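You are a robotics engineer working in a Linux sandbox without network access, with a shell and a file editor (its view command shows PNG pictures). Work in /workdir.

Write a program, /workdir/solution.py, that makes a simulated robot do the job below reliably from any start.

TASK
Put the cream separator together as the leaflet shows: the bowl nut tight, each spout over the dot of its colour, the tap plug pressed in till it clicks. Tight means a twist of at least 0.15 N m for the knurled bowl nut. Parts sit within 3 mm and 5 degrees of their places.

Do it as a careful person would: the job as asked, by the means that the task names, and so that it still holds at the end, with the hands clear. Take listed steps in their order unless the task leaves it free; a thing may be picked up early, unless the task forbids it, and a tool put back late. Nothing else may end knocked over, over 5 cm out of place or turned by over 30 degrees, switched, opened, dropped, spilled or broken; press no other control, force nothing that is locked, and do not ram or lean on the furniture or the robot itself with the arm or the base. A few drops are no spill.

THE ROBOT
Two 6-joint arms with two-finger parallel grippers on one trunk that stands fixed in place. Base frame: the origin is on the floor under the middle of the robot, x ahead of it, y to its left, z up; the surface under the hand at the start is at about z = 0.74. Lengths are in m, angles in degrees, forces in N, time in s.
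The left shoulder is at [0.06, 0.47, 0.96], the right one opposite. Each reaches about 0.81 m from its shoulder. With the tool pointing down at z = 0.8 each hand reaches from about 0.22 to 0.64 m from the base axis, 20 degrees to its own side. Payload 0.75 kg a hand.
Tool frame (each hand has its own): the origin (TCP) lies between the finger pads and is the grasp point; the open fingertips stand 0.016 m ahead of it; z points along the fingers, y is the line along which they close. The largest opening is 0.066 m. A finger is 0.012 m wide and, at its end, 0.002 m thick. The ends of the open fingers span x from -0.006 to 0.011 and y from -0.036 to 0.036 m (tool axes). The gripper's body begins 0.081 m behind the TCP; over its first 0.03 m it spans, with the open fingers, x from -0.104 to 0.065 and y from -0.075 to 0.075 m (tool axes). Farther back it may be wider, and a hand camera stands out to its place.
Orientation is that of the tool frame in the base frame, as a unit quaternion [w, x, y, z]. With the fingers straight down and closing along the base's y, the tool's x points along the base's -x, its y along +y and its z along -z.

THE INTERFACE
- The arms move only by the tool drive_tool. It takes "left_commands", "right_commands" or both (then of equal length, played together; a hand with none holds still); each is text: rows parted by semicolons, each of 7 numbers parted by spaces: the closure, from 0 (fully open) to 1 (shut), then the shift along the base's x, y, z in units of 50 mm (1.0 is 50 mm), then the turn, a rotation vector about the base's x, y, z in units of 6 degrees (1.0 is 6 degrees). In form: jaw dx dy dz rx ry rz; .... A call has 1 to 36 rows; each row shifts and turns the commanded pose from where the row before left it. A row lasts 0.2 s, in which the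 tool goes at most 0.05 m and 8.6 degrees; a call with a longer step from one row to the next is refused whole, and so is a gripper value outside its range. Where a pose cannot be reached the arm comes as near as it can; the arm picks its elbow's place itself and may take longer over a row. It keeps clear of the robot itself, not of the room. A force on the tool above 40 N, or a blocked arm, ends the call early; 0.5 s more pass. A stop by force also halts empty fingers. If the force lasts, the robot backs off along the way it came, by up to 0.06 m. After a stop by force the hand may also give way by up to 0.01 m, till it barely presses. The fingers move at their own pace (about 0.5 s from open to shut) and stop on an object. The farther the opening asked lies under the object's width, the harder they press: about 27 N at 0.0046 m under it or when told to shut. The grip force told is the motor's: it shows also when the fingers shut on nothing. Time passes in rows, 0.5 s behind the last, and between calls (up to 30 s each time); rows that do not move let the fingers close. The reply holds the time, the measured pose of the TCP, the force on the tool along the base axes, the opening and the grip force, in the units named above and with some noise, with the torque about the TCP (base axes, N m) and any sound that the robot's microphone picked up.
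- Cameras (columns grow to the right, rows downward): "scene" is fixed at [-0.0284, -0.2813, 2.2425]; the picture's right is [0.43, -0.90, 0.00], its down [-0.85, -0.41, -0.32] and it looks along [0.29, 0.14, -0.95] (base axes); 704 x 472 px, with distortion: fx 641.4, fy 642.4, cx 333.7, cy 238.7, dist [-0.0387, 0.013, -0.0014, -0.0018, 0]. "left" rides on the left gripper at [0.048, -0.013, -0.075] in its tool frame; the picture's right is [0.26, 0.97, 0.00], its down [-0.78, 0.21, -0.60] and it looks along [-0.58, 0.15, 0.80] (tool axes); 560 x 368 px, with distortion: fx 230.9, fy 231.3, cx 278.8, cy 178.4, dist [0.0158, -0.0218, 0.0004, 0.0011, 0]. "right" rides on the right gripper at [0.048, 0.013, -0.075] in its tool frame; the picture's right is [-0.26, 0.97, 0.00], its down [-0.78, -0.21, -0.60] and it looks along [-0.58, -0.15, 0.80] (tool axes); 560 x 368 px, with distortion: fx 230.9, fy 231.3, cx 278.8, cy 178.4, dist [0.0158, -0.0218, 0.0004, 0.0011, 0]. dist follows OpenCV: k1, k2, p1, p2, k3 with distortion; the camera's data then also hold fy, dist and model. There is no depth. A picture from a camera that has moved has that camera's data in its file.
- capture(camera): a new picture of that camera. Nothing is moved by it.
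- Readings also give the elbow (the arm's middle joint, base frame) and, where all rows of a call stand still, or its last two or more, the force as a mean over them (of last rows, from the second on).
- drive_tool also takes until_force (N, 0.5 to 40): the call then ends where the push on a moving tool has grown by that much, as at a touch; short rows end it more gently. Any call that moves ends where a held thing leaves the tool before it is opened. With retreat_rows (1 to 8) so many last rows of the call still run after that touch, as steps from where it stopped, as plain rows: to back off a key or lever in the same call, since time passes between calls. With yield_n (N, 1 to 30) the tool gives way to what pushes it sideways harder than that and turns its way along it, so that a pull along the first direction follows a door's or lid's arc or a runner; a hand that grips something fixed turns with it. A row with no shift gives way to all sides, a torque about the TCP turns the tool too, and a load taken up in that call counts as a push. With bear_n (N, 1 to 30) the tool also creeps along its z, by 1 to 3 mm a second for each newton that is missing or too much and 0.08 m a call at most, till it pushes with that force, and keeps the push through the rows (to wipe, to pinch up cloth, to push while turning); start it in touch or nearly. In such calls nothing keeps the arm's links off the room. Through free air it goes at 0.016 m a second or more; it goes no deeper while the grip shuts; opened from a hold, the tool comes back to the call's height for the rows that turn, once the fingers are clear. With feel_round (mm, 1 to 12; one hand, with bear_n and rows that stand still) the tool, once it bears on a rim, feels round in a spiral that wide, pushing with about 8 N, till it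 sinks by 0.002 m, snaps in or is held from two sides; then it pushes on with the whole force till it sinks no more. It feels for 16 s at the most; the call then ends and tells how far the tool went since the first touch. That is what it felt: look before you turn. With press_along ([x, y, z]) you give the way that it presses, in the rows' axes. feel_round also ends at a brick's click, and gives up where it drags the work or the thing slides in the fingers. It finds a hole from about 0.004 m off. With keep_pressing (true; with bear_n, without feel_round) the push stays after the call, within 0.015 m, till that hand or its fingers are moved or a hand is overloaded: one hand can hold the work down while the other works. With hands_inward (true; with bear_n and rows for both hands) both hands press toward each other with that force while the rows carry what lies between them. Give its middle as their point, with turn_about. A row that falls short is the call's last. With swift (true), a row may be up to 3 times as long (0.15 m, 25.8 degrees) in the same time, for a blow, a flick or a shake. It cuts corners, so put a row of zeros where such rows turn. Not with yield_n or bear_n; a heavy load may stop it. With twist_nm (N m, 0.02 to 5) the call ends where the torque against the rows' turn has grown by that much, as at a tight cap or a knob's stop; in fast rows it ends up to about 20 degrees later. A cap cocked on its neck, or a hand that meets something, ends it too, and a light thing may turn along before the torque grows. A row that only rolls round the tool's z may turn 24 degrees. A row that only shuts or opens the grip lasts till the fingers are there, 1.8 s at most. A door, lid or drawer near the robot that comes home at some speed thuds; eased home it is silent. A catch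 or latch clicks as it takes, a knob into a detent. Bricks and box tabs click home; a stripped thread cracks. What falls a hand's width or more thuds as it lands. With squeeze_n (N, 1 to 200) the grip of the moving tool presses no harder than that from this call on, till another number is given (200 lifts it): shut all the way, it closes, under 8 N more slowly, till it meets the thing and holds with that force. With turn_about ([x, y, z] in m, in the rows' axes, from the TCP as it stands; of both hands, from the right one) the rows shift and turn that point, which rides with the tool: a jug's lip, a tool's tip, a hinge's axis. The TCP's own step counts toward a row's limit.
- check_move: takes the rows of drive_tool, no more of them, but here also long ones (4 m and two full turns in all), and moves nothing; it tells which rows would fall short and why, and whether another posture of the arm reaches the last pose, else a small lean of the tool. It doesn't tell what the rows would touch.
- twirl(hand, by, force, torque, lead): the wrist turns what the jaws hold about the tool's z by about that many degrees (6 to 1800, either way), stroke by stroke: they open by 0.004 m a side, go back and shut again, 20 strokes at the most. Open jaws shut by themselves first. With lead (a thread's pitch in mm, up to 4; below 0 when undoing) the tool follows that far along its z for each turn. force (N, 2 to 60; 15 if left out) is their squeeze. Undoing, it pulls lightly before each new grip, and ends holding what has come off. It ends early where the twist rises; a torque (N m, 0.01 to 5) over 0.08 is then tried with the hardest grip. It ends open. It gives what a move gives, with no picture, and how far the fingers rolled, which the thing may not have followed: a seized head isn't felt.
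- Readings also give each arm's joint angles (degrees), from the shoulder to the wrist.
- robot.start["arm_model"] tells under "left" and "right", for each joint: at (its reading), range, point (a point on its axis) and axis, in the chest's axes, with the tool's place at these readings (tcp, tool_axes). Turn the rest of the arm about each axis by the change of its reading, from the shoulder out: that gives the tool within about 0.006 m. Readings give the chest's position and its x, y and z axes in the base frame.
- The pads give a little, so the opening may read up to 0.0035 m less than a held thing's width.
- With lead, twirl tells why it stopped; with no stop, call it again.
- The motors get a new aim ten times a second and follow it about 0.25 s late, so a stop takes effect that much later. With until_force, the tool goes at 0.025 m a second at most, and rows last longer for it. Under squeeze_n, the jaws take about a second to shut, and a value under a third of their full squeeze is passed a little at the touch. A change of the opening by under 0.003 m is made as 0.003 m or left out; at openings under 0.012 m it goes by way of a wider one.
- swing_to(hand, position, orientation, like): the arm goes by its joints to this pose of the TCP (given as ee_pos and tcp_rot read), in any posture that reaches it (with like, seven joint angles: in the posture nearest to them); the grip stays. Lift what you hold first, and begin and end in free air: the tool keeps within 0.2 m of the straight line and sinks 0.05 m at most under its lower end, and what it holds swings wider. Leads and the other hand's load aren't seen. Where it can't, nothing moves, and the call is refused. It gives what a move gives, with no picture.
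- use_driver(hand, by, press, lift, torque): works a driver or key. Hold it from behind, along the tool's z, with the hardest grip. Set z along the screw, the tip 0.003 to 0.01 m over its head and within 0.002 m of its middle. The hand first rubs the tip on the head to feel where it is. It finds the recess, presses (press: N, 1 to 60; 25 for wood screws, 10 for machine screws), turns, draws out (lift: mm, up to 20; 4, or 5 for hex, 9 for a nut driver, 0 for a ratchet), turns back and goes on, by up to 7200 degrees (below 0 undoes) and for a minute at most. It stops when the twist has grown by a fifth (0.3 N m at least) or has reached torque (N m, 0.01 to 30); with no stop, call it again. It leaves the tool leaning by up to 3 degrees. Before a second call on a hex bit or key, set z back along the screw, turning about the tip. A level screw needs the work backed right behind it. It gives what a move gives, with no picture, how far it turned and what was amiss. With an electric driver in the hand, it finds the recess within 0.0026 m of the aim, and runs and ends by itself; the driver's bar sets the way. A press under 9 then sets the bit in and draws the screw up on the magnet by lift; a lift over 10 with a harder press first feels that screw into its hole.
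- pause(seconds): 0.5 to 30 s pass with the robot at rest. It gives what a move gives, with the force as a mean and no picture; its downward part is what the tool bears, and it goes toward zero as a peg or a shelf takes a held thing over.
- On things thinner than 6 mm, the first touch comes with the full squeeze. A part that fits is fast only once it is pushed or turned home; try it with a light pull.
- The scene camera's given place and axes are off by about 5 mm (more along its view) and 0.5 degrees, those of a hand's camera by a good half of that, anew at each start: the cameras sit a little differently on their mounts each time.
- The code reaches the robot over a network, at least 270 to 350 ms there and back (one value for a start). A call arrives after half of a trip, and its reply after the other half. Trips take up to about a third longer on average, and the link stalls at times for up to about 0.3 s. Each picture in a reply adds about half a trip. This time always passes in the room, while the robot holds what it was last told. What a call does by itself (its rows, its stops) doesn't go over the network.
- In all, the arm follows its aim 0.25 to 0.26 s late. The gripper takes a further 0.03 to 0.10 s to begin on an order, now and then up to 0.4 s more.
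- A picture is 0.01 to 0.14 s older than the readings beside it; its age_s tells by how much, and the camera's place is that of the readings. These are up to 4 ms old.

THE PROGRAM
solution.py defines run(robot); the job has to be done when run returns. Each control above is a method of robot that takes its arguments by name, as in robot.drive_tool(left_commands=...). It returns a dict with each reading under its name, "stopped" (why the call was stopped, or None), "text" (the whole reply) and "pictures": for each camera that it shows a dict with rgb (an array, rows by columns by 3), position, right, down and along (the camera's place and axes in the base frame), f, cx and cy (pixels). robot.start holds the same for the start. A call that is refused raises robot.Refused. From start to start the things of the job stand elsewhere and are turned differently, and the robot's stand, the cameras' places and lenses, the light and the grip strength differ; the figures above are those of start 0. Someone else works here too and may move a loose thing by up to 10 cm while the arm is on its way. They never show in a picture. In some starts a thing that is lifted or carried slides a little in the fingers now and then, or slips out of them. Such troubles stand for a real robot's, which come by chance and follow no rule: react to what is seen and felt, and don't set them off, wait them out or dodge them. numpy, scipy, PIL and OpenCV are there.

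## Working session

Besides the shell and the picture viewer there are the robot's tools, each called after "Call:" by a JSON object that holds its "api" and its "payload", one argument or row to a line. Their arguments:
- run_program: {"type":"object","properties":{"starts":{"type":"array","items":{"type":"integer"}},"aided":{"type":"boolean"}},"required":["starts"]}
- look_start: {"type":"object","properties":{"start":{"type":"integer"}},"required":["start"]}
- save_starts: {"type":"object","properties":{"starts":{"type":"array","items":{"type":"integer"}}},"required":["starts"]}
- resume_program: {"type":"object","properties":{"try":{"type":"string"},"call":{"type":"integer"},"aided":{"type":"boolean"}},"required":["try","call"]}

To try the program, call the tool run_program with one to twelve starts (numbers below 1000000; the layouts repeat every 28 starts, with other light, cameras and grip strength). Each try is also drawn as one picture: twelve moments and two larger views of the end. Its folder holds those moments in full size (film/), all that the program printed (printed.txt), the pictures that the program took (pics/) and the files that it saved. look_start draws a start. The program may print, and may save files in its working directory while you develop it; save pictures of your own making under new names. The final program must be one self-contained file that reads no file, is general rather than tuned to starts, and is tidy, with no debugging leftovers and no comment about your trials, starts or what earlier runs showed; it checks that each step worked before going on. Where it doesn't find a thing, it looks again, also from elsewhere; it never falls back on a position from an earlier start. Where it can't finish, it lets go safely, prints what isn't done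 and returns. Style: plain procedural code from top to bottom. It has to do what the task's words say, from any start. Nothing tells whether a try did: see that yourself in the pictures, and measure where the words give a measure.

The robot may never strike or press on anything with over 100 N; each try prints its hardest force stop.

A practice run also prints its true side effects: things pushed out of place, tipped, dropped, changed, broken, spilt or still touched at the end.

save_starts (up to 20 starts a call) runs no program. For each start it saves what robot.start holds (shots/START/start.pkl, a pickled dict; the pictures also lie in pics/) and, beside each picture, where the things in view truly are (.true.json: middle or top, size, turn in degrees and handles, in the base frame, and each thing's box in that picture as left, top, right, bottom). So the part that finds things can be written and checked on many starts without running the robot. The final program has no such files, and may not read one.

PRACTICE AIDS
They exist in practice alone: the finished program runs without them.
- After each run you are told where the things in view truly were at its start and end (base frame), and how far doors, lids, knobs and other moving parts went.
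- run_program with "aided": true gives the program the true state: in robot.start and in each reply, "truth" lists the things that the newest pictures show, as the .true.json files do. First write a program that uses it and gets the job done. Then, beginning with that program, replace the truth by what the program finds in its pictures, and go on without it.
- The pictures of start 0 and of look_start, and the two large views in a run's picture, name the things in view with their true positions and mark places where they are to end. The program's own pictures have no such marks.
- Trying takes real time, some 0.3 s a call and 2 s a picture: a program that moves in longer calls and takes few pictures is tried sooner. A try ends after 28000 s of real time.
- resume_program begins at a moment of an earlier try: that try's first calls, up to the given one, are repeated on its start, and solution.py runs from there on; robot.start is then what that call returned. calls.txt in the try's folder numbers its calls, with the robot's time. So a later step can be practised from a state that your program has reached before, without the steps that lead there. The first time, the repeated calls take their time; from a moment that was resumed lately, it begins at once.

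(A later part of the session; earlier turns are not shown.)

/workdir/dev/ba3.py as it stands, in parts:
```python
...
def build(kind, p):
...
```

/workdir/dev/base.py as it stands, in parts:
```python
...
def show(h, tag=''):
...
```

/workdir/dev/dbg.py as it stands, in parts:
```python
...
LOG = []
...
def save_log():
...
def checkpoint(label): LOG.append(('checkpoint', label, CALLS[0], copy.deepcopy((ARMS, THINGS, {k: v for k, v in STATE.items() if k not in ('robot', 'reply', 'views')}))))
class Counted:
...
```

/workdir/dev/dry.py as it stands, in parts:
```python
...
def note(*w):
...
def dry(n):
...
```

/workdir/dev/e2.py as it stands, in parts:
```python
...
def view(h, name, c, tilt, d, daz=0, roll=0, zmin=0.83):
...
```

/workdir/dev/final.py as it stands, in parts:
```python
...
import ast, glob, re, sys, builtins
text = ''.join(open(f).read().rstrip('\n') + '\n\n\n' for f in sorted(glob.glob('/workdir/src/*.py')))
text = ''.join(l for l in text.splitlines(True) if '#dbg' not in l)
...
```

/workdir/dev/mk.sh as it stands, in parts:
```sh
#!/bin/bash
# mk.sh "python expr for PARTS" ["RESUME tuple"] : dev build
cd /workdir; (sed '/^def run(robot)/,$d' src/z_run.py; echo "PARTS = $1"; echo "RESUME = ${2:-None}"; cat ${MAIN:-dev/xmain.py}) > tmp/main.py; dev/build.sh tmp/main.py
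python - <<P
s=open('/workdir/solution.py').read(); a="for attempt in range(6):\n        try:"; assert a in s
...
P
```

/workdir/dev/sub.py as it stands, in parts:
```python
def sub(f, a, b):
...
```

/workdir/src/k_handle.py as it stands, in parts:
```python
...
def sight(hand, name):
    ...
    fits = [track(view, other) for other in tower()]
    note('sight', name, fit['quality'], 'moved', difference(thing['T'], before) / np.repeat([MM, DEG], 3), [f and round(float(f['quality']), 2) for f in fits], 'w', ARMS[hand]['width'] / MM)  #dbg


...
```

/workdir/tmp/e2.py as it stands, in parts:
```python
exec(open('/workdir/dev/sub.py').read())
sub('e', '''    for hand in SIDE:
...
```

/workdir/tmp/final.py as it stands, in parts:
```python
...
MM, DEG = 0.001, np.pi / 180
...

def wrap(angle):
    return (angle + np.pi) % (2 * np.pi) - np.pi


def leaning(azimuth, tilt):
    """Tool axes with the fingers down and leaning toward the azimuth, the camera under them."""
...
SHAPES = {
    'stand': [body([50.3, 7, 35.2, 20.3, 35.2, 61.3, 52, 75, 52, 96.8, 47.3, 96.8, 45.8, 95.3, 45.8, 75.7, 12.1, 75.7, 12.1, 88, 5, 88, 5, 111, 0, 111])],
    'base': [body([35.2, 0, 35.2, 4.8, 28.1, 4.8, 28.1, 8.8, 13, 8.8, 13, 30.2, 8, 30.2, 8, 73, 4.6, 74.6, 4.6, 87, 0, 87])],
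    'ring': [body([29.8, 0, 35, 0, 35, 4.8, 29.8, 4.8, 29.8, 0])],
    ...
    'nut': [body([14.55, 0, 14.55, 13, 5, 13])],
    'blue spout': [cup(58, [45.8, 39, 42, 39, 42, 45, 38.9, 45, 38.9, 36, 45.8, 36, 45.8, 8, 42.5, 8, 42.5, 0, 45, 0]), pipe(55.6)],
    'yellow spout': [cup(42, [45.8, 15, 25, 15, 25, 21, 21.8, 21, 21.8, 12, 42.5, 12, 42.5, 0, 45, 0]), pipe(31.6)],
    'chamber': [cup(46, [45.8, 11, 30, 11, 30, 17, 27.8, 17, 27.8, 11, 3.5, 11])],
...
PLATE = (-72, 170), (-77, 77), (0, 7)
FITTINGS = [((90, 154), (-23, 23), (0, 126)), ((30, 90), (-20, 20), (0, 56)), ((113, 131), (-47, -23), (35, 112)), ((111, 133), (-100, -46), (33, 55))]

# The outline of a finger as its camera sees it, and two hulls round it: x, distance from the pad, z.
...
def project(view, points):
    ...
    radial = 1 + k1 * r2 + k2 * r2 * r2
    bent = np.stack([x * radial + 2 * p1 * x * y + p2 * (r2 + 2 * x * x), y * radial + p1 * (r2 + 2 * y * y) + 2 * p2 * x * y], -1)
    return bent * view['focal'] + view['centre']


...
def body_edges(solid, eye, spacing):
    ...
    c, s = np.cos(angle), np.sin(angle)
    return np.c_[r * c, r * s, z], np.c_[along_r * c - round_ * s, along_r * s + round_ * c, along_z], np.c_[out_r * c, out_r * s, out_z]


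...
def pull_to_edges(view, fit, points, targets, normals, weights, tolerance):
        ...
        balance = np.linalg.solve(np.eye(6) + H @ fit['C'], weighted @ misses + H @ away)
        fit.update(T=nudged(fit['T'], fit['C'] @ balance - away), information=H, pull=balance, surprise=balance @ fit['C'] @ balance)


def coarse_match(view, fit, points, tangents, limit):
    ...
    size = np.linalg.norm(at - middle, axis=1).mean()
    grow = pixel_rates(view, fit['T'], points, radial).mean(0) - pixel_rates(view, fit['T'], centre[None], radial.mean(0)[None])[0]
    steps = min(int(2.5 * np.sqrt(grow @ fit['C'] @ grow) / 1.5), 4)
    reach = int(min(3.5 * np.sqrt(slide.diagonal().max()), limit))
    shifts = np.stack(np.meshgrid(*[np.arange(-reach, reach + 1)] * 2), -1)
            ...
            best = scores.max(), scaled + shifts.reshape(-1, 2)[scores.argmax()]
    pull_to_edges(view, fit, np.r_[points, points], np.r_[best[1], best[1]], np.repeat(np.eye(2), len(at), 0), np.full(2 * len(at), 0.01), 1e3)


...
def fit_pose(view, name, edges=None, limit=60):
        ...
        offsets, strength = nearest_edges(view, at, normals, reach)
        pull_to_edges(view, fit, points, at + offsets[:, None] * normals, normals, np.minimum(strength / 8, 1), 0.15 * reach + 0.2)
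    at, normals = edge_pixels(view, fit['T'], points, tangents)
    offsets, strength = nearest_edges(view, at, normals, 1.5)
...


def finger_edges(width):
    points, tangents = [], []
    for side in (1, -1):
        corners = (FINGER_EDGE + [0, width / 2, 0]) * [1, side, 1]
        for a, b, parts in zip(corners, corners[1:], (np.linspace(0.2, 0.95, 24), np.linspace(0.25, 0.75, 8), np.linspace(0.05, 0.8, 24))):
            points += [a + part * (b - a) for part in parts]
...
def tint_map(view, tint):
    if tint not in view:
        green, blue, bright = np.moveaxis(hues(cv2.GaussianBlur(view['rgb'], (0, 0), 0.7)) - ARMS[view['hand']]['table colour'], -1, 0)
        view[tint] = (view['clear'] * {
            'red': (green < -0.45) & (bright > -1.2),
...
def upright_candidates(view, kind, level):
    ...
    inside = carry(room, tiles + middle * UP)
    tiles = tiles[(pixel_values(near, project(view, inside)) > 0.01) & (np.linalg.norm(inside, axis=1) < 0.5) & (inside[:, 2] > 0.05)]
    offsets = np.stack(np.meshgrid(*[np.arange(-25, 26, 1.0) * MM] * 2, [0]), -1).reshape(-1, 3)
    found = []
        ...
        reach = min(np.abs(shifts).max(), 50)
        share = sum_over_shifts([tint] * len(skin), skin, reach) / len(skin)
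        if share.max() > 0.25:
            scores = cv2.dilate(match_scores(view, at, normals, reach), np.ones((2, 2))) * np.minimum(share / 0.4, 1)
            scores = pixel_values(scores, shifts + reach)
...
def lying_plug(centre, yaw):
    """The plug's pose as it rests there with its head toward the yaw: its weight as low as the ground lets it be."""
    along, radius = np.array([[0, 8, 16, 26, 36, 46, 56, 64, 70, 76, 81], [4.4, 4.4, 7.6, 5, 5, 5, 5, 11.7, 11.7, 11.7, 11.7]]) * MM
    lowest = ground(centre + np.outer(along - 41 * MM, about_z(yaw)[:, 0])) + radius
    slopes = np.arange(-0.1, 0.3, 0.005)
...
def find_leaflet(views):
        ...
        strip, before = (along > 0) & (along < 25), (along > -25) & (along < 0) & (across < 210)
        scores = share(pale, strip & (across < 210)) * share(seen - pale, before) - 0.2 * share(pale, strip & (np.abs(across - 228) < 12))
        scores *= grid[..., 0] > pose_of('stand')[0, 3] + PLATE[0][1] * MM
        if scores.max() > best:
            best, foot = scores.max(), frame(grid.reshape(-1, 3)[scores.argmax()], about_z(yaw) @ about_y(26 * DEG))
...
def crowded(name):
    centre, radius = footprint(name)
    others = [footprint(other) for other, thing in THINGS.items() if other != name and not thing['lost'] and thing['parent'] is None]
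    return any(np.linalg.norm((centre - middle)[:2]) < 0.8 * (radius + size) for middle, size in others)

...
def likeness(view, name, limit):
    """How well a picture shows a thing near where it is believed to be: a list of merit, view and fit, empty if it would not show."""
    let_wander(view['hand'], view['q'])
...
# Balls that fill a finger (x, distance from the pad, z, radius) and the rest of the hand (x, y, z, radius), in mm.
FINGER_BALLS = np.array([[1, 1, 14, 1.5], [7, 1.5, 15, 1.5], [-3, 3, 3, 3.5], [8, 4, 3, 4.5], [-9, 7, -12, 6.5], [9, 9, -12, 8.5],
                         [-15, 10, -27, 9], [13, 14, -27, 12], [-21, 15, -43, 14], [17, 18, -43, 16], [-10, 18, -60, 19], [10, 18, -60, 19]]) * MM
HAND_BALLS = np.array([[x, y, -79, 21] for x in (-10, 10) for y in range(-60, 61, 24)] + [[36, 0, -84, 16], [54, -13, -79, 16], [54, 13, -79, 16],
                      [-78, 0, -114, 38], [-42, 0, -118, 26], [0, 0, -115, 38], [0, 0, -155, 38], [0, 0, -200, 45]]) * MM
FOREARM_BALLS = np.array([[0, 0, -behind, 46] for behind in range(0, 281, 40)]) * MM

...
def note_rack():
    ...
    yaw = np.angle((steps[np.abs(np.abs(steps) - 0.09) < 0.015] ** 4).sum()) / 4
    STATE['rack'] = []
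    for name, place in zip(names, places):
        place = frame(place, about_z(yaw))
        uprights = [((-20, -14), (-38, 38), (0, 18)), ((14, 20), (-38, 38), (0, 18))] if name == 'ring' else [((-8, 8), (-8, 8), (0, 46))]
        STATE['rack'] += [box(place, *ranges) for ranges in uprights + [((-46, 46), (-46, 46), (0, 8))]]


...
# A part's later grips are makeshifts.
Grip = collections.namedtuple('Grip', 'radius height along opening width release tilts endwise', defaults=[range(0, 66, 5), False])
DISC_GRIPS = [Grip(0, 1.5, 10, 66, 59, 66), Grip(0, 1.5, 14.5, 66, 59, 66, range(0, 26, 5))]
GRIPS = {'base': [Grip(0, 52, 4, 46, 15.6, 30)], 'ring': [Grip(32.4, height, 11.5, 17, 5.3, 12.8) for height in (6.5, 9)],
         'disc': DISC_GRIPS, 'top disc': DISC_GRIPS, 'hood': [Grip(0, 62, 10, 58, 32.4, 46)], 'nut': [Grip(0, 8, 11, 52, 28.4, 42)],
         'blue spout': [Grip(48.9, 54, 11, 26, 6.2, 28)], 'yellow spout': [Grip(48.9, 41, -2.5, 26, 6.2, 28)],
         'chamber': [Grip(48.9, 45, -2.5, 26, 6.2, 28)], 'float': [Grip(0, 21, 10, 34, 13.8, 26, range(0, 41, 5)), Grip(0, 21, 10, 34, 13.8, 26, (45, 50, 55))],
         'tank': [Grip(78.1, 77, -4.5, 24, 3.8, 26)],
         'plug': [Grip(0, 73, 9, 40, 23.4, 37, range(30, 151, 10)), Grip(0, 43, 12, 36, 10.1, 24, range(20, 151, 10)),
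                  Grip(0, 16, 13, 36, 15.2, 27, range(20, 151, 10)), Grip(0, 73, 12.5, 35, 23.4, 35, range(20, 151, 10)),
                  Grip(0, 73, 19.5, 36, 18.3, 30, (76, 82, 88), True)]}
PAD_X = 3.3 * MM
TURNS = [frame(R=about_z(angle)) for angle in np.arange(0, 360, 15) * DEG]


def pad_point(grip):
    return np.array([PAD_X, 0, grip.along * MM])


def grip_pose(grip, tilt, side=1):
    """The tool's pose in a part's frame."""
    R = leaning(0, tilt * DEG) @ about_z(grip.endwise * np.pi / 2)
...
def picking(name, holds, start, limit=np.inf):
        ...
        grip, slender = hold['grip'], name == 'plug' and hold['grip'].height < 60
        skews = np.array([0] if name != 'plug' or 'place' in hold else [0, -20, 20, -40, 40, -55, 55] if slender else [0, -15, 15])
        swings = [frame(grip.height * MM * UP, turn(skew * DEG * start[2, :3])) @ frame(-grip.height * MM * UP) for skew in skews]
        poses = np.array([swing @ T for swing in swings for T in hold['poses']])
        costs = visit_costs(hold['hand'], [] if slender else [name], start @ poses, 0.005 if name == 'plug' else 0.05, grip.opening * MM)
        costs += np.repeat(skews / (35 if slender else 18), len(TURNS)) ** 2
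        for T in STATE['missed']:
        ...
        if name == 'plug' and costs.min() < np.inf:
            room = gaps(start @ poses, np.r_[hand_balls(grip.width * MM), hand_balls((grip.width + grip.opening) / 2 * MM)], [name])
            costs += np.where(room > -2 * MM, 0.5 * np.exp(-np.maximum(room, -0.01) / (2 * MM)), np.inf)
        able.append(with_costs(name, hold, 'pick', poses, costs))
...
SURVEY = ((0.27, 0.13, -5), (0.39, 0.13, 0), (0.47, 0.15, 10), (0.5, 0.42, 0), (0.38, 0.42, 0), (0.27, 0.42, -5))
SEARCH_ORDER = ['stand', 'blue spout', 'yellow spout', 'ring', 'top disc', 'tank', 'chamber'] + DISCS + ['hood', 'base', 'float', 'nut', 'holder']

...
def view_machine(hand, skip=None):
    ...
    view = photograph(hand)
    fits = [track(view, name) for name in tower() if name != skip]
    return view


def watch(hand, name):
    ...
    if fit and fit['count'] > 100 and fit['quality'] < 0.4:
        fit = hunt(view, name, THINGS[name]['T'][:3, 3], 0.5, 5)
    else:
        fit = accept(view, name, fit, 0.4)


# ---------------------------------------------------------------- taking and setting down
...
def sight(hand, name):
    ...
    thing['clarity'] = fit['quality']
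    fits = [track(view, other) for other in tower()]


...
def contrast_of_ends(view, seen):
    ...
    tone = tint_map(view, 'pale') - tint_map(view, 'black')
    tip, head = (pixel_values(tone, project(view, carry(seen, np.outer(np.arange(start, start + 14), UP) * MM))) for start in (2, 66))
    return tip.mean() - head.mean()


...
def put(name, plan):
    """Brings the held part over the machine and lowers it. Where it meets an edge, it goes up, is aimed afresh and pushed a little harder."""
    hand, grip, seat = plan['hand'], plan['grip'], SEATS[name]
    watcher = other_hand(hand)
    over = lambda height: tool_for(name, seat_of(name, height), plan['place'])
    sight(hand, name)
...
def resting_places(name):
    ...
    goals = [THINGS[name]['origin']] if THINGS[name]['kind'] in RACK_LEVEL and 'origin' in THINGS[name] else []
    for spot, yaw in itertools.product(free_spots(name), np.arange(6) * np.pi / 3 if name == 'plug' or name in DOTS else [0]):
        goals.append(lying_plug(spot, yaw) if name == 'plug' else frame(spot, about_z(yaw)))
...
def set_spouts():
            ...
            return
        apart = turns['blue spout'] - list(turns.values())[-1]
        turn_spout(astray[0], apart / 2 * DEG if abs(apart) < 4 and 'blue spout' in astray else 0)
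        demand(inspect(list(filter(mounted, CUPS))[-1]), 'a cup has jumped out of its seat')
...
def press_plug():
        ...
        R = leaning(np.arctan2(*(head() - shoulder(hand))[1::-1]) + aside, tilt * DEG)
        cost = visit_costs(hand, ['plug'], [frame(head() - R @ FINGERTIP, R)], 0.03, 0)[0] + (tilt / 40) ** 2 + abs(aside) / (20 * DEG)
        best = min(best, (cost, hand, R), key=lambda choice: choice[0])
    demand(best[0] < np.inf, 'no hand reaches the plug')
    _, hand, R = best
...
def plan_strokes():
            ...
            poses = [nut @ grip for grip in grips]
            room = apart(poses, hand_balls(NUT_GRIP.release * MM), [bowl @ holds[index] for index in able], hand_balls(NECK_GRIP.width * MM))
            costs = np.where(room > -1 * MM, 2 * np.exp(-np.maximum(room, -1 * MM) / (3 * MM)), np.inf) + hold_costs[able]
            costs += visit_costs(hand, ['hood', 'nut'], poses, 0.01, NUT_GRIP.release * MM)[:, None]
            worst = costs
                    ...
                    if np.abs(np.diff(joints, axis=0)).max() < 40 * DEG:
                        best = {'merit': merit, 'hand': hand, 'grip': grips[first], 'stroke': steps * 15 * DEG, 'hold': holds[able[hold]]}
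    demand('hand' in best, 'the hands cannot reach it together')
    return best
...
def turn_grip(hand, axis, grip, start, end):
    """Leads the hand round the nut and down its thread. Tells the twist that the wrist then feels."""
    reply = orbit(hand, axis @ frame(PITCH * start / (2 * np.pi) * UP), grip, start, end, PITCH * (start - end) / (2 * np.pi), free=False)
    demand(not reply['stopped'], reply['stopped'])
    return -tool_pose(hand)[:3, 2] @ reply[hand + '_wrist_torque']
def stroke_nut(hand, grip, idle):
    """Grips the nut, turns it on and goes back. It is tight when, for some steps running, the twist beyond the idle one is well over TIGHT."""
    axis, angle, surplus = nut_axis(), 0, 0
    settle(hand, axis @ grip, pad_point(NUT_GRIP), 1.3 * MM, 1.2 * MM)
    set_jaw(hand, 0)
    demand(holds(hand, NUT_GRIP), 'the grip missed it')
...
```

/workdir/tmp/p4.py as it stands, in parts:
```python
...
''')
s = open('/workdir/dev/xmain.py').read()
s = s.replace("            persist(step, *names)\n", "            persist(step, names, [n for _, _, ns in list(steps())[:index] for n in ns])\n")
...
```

```bash
cd /workdir && cat dev/sub.py && cat > tmp/e3.py <<'E'
exec(open('/workdir/dev/sub.py').read())
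import re, glob
sub('a', '''def wrap(angle):
    return (angle + np.pi) % (2 * np.pi) - np.pi


''', '')
for f in glob.glob('/workdir/src/*.py') + ['/workdir/dev/xmain.py', '/workdir/dev/dry.py']:
    s = open(f).read()
    s = re.sub(r'\bsteps\(\)', 'job_steps()', s)
    s = re.sub(r'\bholds\(hand', 'is_holding(hand', s)
    open(f, 'w').write(s)
sub('c', "45.8, 95.3, 45.8, 75.7, 12.1,", "45.8, 95.3, 45.8, 75.7,\n                    12.1,")
sub('c', "45.8, 8, 42.5, 8, 42.5, 0, 45, 0]), pipe(55.6)],", "45.8, 8, 42.5, 8, 42.5, 0, 45, 0]),\n                   pipe(55.6)],")
sub('c', "(0, 56)), ((113, 131)", "(0, 56)),\n            ((113, 131)")
sub('e', "(r2 + 2 * x * x), y * radial", "(r2 + 2 * x * x),\n                     y * radial")
sub('e', '''    return np.c_[r * c, r * s, z], np.c_[along_r * c - round_ * s, along_r * s + round_ * c, along_z], np.c_[out_r * c, out_r * s, out_z]
''', '''    tangents = np.c_[along_r * c - round_ * s, along_r * s + round_ * c, along_z]
    return np.c_[r * c, r * s, z], tangents, np.c_[out_r * c, out_r * s, out_z]
''')
sub('e', '''        fit.update(T=nudged(fit['T'], fit['C'] @ balance - away), information=H, pull=balance, surprise=balance @ fit['C'] @ balance)
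''', '''        step = fit['C'] @ balance
        fit.update(T=nudged(fit['T'], step - away), information=H, pull=balance, surprise=balance @ step)
''')
sub('e', '''    grow = pixel_rates(view, fit['T'], points, radial).mean(0) - pixel_rates(view, fit['T'], centre[None], radial.mean(0)[None])[0]
''', '''    grow = pixel_rates(view, fit['T'], points, radial).mean(0)
    grow -= pixel_rates(view, fit['T'], centre[None], radial.mean(0)[None])[0]
''')
sub('e', '''    pull_to_edges(view, fit, np.r_[points, points], np.r_[best[1], best[1]], np.repeat(np.eye(2), len(at), 0), np.full(2 * len(at), 0.01), 1e3)
''', '''    both_ways = np.repeat(np.eye(2), len(at), 0)
    pull_to_edges(view, fit, np.r_[points, points], np.r_[best[1], best[1]], both_ways, np.full(2 * len(at), 0.01), 1e3)
''')
sub('e', '''        pull_to_edges(view, fit, points, at + offsets[:, None] * normals, normals, np.minimum(strength / 8, 1), 0.15 * reach + 0.2)
''', '''        targets = at + offsets[:, None] * normals
        pull_to_edges(view, fit, points, targets, normals, np.minimum(strength / 8, 1), 0.15 * reach + 0.2)
''')
sub('e', '''    points, tangents = [], []
    for side in (1, -1):''', '''    points, tangents = [], []
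    stretches = np.linspace(0.2, 0.95, 24), np.linspace(0.25, 0.75, 8), np.linspace(0.05, 0.8, 24)
    for side in (1, -1):''')
sub('e', "corners[1:], (np.linspace(0.2, 0.95, 24), np.linspace(0.25, 0.75, 8), np.linspace(0.05, 0.8, 24))):", "corners[1:], stretches):")
sub('f', '''        green, blue, bright = np.moveaxis(hues(cv2.GaussianBlur(view['rgb'], (0, 0), 0.7)) - ARMS[view['hand']]['table colour'], -1, 0)
''', '''        colours = hues(cv2.GaussianBlur(view['rgb'], (0, 0), 0.7))
        green, blue, bright = np.moveaxis(colours - ARMS[view['hand']]['table colour'], -1, 0)
''')
sub('f', '''    tiles = tiles[(pixel_values(near, project(view, inside)) > 0.01) & (np.linalg.norm(inside, axis=1) < 0.5) & (inside[:, 2] > 0.05)]
''', '''    in_range = (np.linalg.norm(inside, axis=1) < 0.5) & (inside[:, 2] > 0.05)
    tiles = tiles[in_range & (pixel_values(near, project(view, inside)) > 0.01)]
''')
sub('f', '''        share = sum_over_shifts([tint] * len(skin), skin, reach) / len(skin)
        if share.max() > 0.25:
            scores = cv2.dilate(match_scores(view, at, normals, reach), np.ones((2, 2))) * np.minimum(share / 0.4, 1)''', '''        tinted = sum_over_shifts([tint] * len(skin), skin, reach) / len(skin)
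        if tinted.max() > 0.25:
            scores = cv2.dilate(match_scores(view, at, normals, reach), np.ones((2, 2))) * np.minimum(tinted / 0.4, 1)''')
sub('f', '''    along, radius = np.array([[0, 8, 16, 26, 36, 46, 56, 64, 70, 76, 81], [4.4, 4.4, 7.6, 5, 5, 5, 5, 11.7, 11.7, 11.7, 11.7]]) * MM
''', '''    along = np.array([0, 8, 16, 26, 36, 46, 56, 64, 70, 76, 81]) * MM
    radius = np.array([4.4, 4.4, 7.6, 5, 5, 5, 5, 11.7, 11.7, 11.7, 11.7]) * MM
''')
sub('f', '''        scores = share(pale, strip & (across < 210)) * share(seen - pale, before) - 0.2 * share(pale, strip & (np.abs(across - 228) < 12))
''', '''        scores = share(pale, strip & (across < 210)) * share(seen - pale, before)
        scores -= 0.2 * share(pale, strip & (np.abs(across - 228) < 12))
''')
sub('f', '''    others = [footprint(other) for other, thing in THINGS.items() if other != name and not thing['lost'] and thing['parent'] is None]
''', '''    others = [footprint(other) for other in THINGS if other != name and known(other) and THINGS[other]['parent'] is None]
''')
sub('f', "How well a picture shows a thing near where it is believed to be: a list of merit, view and fit, empty if it would not show.", "How well a picture shows a thing near where it is believed to be, as [(merit, view, fit)]; [] if it would not show.")
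sub('g', '''[-9, 7, -12, 6.5], [9, 9, -12, 8.5],
                         [-15, 10, -27, 9], [13, 14, -27, 12], [-21, 15, -43, 14], [17, 18, -43, 16], [-10, 18, -60, 19], [10, 18, -60, 19]]) * MM''', '''
                         [-9, 7, -12, 6.5], [9, 9, -12, 8.5], [-15, 10, -27, 9], [13, 14, -27, 12],
                         [-21, 15, -43, 14], [17, 18, -43, 16], [-10, 18, -60, 19], [10, 18, -60, 19]]) * MM''')
sub('g', "[8, 4, 3, 4.5], \n", "[8, 4, 3, 4.5],\n")
sub('g', '''range(-60, 61, 24)] + [[36, 0, -84, 16], [54, -13, -79, 16], [54, 13, -79, 16],
                      [-78, 0, -114, 38], [-42, 0, -118, 26], [0, 0, -115, 38],''', '''range(-60, 61, 24)]
                      + [[36, 0, -84, 16], [54, -13, -79, 16], [54, 13, -79, 16], [-78, 0, -114, 38],
                         [-42, 0, -118, 26], [0, 0, -115, 38],''')
sub('g', '''    STATE['rack'] = []
    for name, place in zip(names, places):
        place = frame(place, about_z(yaw))
        uprights = [((-20, -14), (-38, 38), (0, 18)), ((14, 20), (-38, 38), (0, 18))] if name == 'ring' else [((-8, 8), (-8, 8), (0, 46))]
        STATE['rack'] += [box(place, *ranges) for ranges in uprights + [((-46, 46), (-46, 46), (0, 8))]]
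''', '''    board, peg = [((-46, 46), (-46, 46), (0, 8))], [((-8, 8), (-8, 8), (0, 46))]
    bars = [((-20, -14), (-38, 38), (0, 18)), ((14, 20), (-38, 38), (0, 18))]
    STATE['rack'] = [box(frame(place, about_z(yaw)), *ranges) for name, place in zip(names, places)
                     for ranges in (bars if name == 'ring' else peg) + board]
''')
s = open(glob.glob('/workdir/src/h_*')[0]).read()
a, b = s.index("Grip = collections"), s.index("PAD_X =")
s = s[:a] + '''Grip = collections.namedtuple('Grip', 'radius height along opening width release tilts endwise',
                              defaults=[range(0, 66, 5), False])
DISC_GRIPS = [Grip(0, 1.5, 10, 66, 59, 66), Grip(0, 1.5, 14.5, 66, 59, 66, range(0, 26, 5))]
GRIPS = {
    'base': [Grip(0, 52, 4, 46, 15.6, 30)],
    'ring': [Grip(32.4, height, 11.5, 17, 5.3, 12.8) for height in (6.5, 9)],
    'disc': DISC_GRIPS,
    'top disc': DISC_GRIPS,
    'hood': [Grip(0, 62, 10, 58, 32.4, 46)],
    'nut': [Grip(0, 8, 11, 52, 28.4, 42)],
    'blue spout': [Grip(48.9, 54, 11, 26, 6.2, 28)],
    'yellow spout': [Grip(48.9, 41, -2.5, 26, 6.2, 28)],
    'chamber': [Grip(48.9, 45, -2.5, 26, 6.2, 28)],
    'float': [Grip(0, 21, 10, 34, 13.8, 26, tilts) for tilts in (range(0, 41, 5), (45, 50, 55))],
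    'tank': [Grip(78.1, 77, -4.5, 24, 3.8, 26)],
    'plug': [Grip(0, 73, 9, 40, 23.4, 37, range(30, 151, 10)), Grip(0, 43, 12, 36, 10.1, 24, range(20, 151, 10)),
             Grip(0, 16, 13, 36, 15.2, 27, range(20, 151, 10)), Grip(0, 73, 12.5, 35, 23.4, 35, range(20, 151, 10)),
             Grip(0, 73, 19.5, 36, 18.3, 30, (76, 82, 88), True)],
}
''' + s[b:]
open(glob.glob('/workdir/src/h_*')[0], 'w').write(s)
sub('h', '''        skews = np.array([0] if name != 'plug' or 'place' in hold else [0, -20, 20, -40, 40, -55, 55] if slender else [0, -15, 15])
''', '''        skews = [0, -20, 20, -40, 40, -55, 55] if slender else [0, -15, 15]
        skews = np.array(skews if name == 'plug' and 'place' not in hold else [0])
''')
sub('h', '''        costs = visit_costs(hold['hand'], [] if slender else [name], start @ poses, 0.005 if name == 'plug' else 0.05, grip.opening * MM)
''', '''        rise = 0.005 if name == 'plug' else 0.05
        costs = visit_costs(hold['hand'], [] if slender else [name], start @ poses, rise, grip.opening * MM)
''')
sub('h', '''            room = gaps(start @ poses, np.r_[hand_balls(grip.width * MM), hand_balls((grip.width + grip.opening) / 2 * MM)], [name])
''', '''            closing = np.r_[hand_balls(grip.width * MM), hand_balls((grip.width + grip.opening) / 2 * MM)]
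            room = gaps(start @ poses, closing, [name])
''')
sub('i', "'tank', 'chamber'] + DISCS + ['hood', 'base', 'float', 'nut', 'holder']", "'tank', 'chamber', *DISCS,\n                'hood', 'base', 'float', 'nut', 'holder']")
sub('j', '''    fits = [track(view, name) for name in tower() if name != skip]
    view['fits'] = [f and round(float(f['quality']), 2) for f in fits]  #dbg
''', '''    view['fits'] = []  #dbg
    for name in tower():
        if name != skip:
            track(view, name)
            view['fits'].append(last_quality())  #dbg
''')
sub('j', '''        fit = hunt(view, name, THINGS[name]['T'][:3, 3], 0.5, 5)
        note('watch hunts', fit and fit['quality'])  #dbg
    else:
        fit = accept(view, name, fit, 0.4)
    note('watch', hand[0], name, fit and fit['quality'], view''', '''        hunt(view, name, THINGS[name]['T'][:3, 3], 0.5, 5)
        note('watch hunts')  #dbg
    else:
        accept(view, name, fit, 0.4)
    note('watch', hand[0], name, last_quality(), view''')
sub('k', '''    fits = [track(view, other) for other in tower()]
''', '''    fits = []  #dbg
    for other in tower():
        track(view, other)
        fits.append(last_quality())  #dbg
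''')
sub('k', "[f and round(float(f['quality']), 2) for f in fits]", "fits")
sub('k', '''    tip, head = (pixel_values(tone, project(view, carry(seen, np.outer(np.arange(start, start + 14), UP) * MM))) for start in (2, 66))
    return tip.mean() - head.mean()
''', '''    tones = pixel_values(tone, project(view, carry(seen, np.outer(np.arange(80), UP) * MM)))
    return tones[2:16].mean() - tones[66:].mean()
''')
sub('k', '''Brings the held part over the machine and lowers it. Where it meets an edge, it goes up, is aimed afresh and pushed a little harder."""''', '''Brings the held part over the machine and lowers it.

    Where it meets an edge, it goes up, is aimed afresh and is pushed a little harder.
    """''')
sub('l', '''        cost = visit_costs(hand, ['plug'], [frame(head() - R @ FINGERTIP, R)], 0.03, 0)[0] + (tilt / 40) ** 2 + abs(aside) / (20 * DEG)
''', '''        cost = visit_costs(hand, ['plug'], [frame(head() - R @ FINGERTIP, R)], 0.03, 0)[0]
        cost += (tilt / 40) ** 2 + abs(aside) / (20 * DEG)
''')
sub('l', '''        apart = turns['blue spout'] - list(turns.values())[-1]
        turn_spout(astray[0], apart / 2 * DEG if abs(apart) < 4 and''', '''        lag = turns['blue spout'] - list(turns.values())[-1]
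        turn_spout(astray[0], lag / 2 * DEG if abs(lag) < 4 and''')
sub('m', '''            room = apart(poses, hand_balls(NUT_GRIP.release * MM), [bowl @ holds[index] for index in able], hand_balls(NECK_GRIP.width * MM))
''', '''            room = apart(poses, hand_balls(NUT_GRIP.release * MM),
                         [bowl @ holds[index] for index in able], hand_balls(NECK_GRIP.width * MM))
''')
sub('m', "'grip': grips[first], 'stroke': steps", "'grip': grips[first],\n                                'stroke': steps")
sub('m', '''    reply = orbit(hand, axis @ frame(PITCH * start / (2 * np.pi) * UP), grip, start, end, PITCH * (start - end) / (2 * np.pi), free=False)
''', '''    slope = PITCH / (2 * np.pi)
    reply = orbit(hand, axis @ frame(slope * start * UP), grip, start, end, slope * (start - end), free=False)
''')
sub('m', '''Grips the nut, turns it on and goes back. It is tight when, for some steps running, the twist beyond the idle one is well over TIGHT."""''', '''Grips the nut, turns it on and goes back.

    It is tight when, for some steps running, the twist beyond the idle one is well over TIGHT.
    """''')
E
python3 tmp/e3.py && cat >> dev/dbg.py <<'E'
def last_quality():
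    e = next((e for e in reversed(LOG) if e[0] == 'fit'), None)
    return round(float(e[2]['quality']), 2) if e and e[3] else None
E
sed -i 's/range(6)/range(8)/; s/a.replace(.6.,/a.replace("8",/' dev/mk.sh; cat dev/mk.sh | tail -n 4; python3 dev/final.py | head -n 30; grep -n "holds(\|is_holding" src/*.py | cut -c1-140 | head -n 20
```

```text
def sub(f, a, b):
    f = '/workdir/src/' + [x for x in sorted(__import__('os').listdir('/workdir/src')) if x.startswith(f + '_')][0]
    s = open(f).read(); assert s.count(a) == 1, (f, s.count(a), a); open(f, 'w').write(s.replace(a, b))
def redef(f, name, text):
    """replaces a whole top-level function"""
    import re
    f = '/workdir/src/' + [x for x in sorted(__import__('os').listdir('/workdir/src')) if x.startswith(f + '_')][0]
    s = open(f).read(); m = re.search(r'^def %s\(.*?(?=^\S|\Z)' % name, s, re.S | re.M); assert m, name
    open(f, 'w').write(s[:m.start()] + (text.strip('\n') + '\n\n\n' if text.strip() else '') + s[m.end():])
python - <<P
s=open('/workdir/solution.py').read(); a="for attempt in range(8):\n        try:"; assert a in s
open('/workdir/solution.py','w').write(s.replace(a,a.replace("8",'${TRIES:-3}')))
P
unused ['run']
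2435 lines
src/h_plan.py:70:def all_holds(kind):
src/k_handle.py:8:def is_holding(hand, grip):
src/k_handle.py:17:    demand(is_holding(hand, thing['grip']), 'it has slipped out')
src/k_handle.py:121:    demand(is_holding(hand, grip), 'the grip missed it')
src/k_handle.py:204:        demand(is_holding(hand, grip), 'it has slipped out')
src/k_handle.py:265:    able = [hold for hold in all_holds(kind) if kind != 'plug' or hold['grip'] is GRIPS[kind][0]]
src/k_handle.py:295:    picks, best = picking(name, all_holds(THINGS[name]['kind']), pose_of(name)), None
src/m_nut.py:96:    demand(is_holding(hand, NUT_GRIP), 'the grip missed it')
src/n_job.py:42:    plans = placing(name, picking(name, all_holds(name), pose_of(name)), goal, 0.05)
src/n_job.py:86:        if name and is_holding(hand, THINGS[name]['grip']):
```

```bash
cd /workdir && cat > dev/umain_tail.py <<'E'


_run, _persist = run, persist
def persist(step, names, fitted):
    _persist(step, names, fitted)
    note('DONE', step.__name__, *names)
    if step.__name__ != 'fit_part' or names[0] not in DISCS: checkpoint(step.__name__ + ' ' + ' '.join(names))
    if step.__name__ in ('survey', 'tighten'): save_log()
def run(robot):
    try: _run(Counted(robot))
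    finally: save_log()
E
cat > dev/um.sh <<'E'
#!/bin/bash
# the real flow with logs
cd /workdir; cat src/z_run.py dev/umain_tail.py > tmp/main.py; dev/build.sh tmp/main.py
E
chmod +x dev/um.sh; (OMP_NUM_THREADS=1 python3 dev/dry.py 12 > tmp/a.txt 2>&1 & OMP_NUM_THREADS=1 python3 dev/t76.py 032_start68 030_start40 031_start28 > tmp/b.txt 2>&1; wait); cat tmp/a.txt tmp/b.txt | cut -c1-400 | tail -n 20; dev/um.sh
```

```text
12 (461 calls 109s) base: watch r base None [] | ring: watch r ring None [] | disc 1: watch l disc 1 None  | disc 2: watch l disc 2 None  | disc 3: watch l disc 3 None  | disc 4: watch r disc 4 None  | disc 5: watch r disc 5 None  | disc 6: watch r disc 6 None  | top disc: watch l top disc Non | hood: watch r hood None [] | nut: watch r nut None []  | tighten nut: r stroke_nut>orbit room 14 apart 
032_start68 missing [] err 5.4 8.9 q {'l': (0.83, 0.72), 'r': (0.72, 0.61)} mount [0.95, 0.98] 30s
030_start40 missing [] err 5.3 9.5 q {'l': (0.8, 0.69), 'r': (0.77, 0.65)} mount [0.98, 0.97] 30s
031_start28 missing [] err 5.7 10.6 q {'l': (0.71, 0.61), 'r': (0.66, 0.55)} mount [0.95, 0.93] 38s
```

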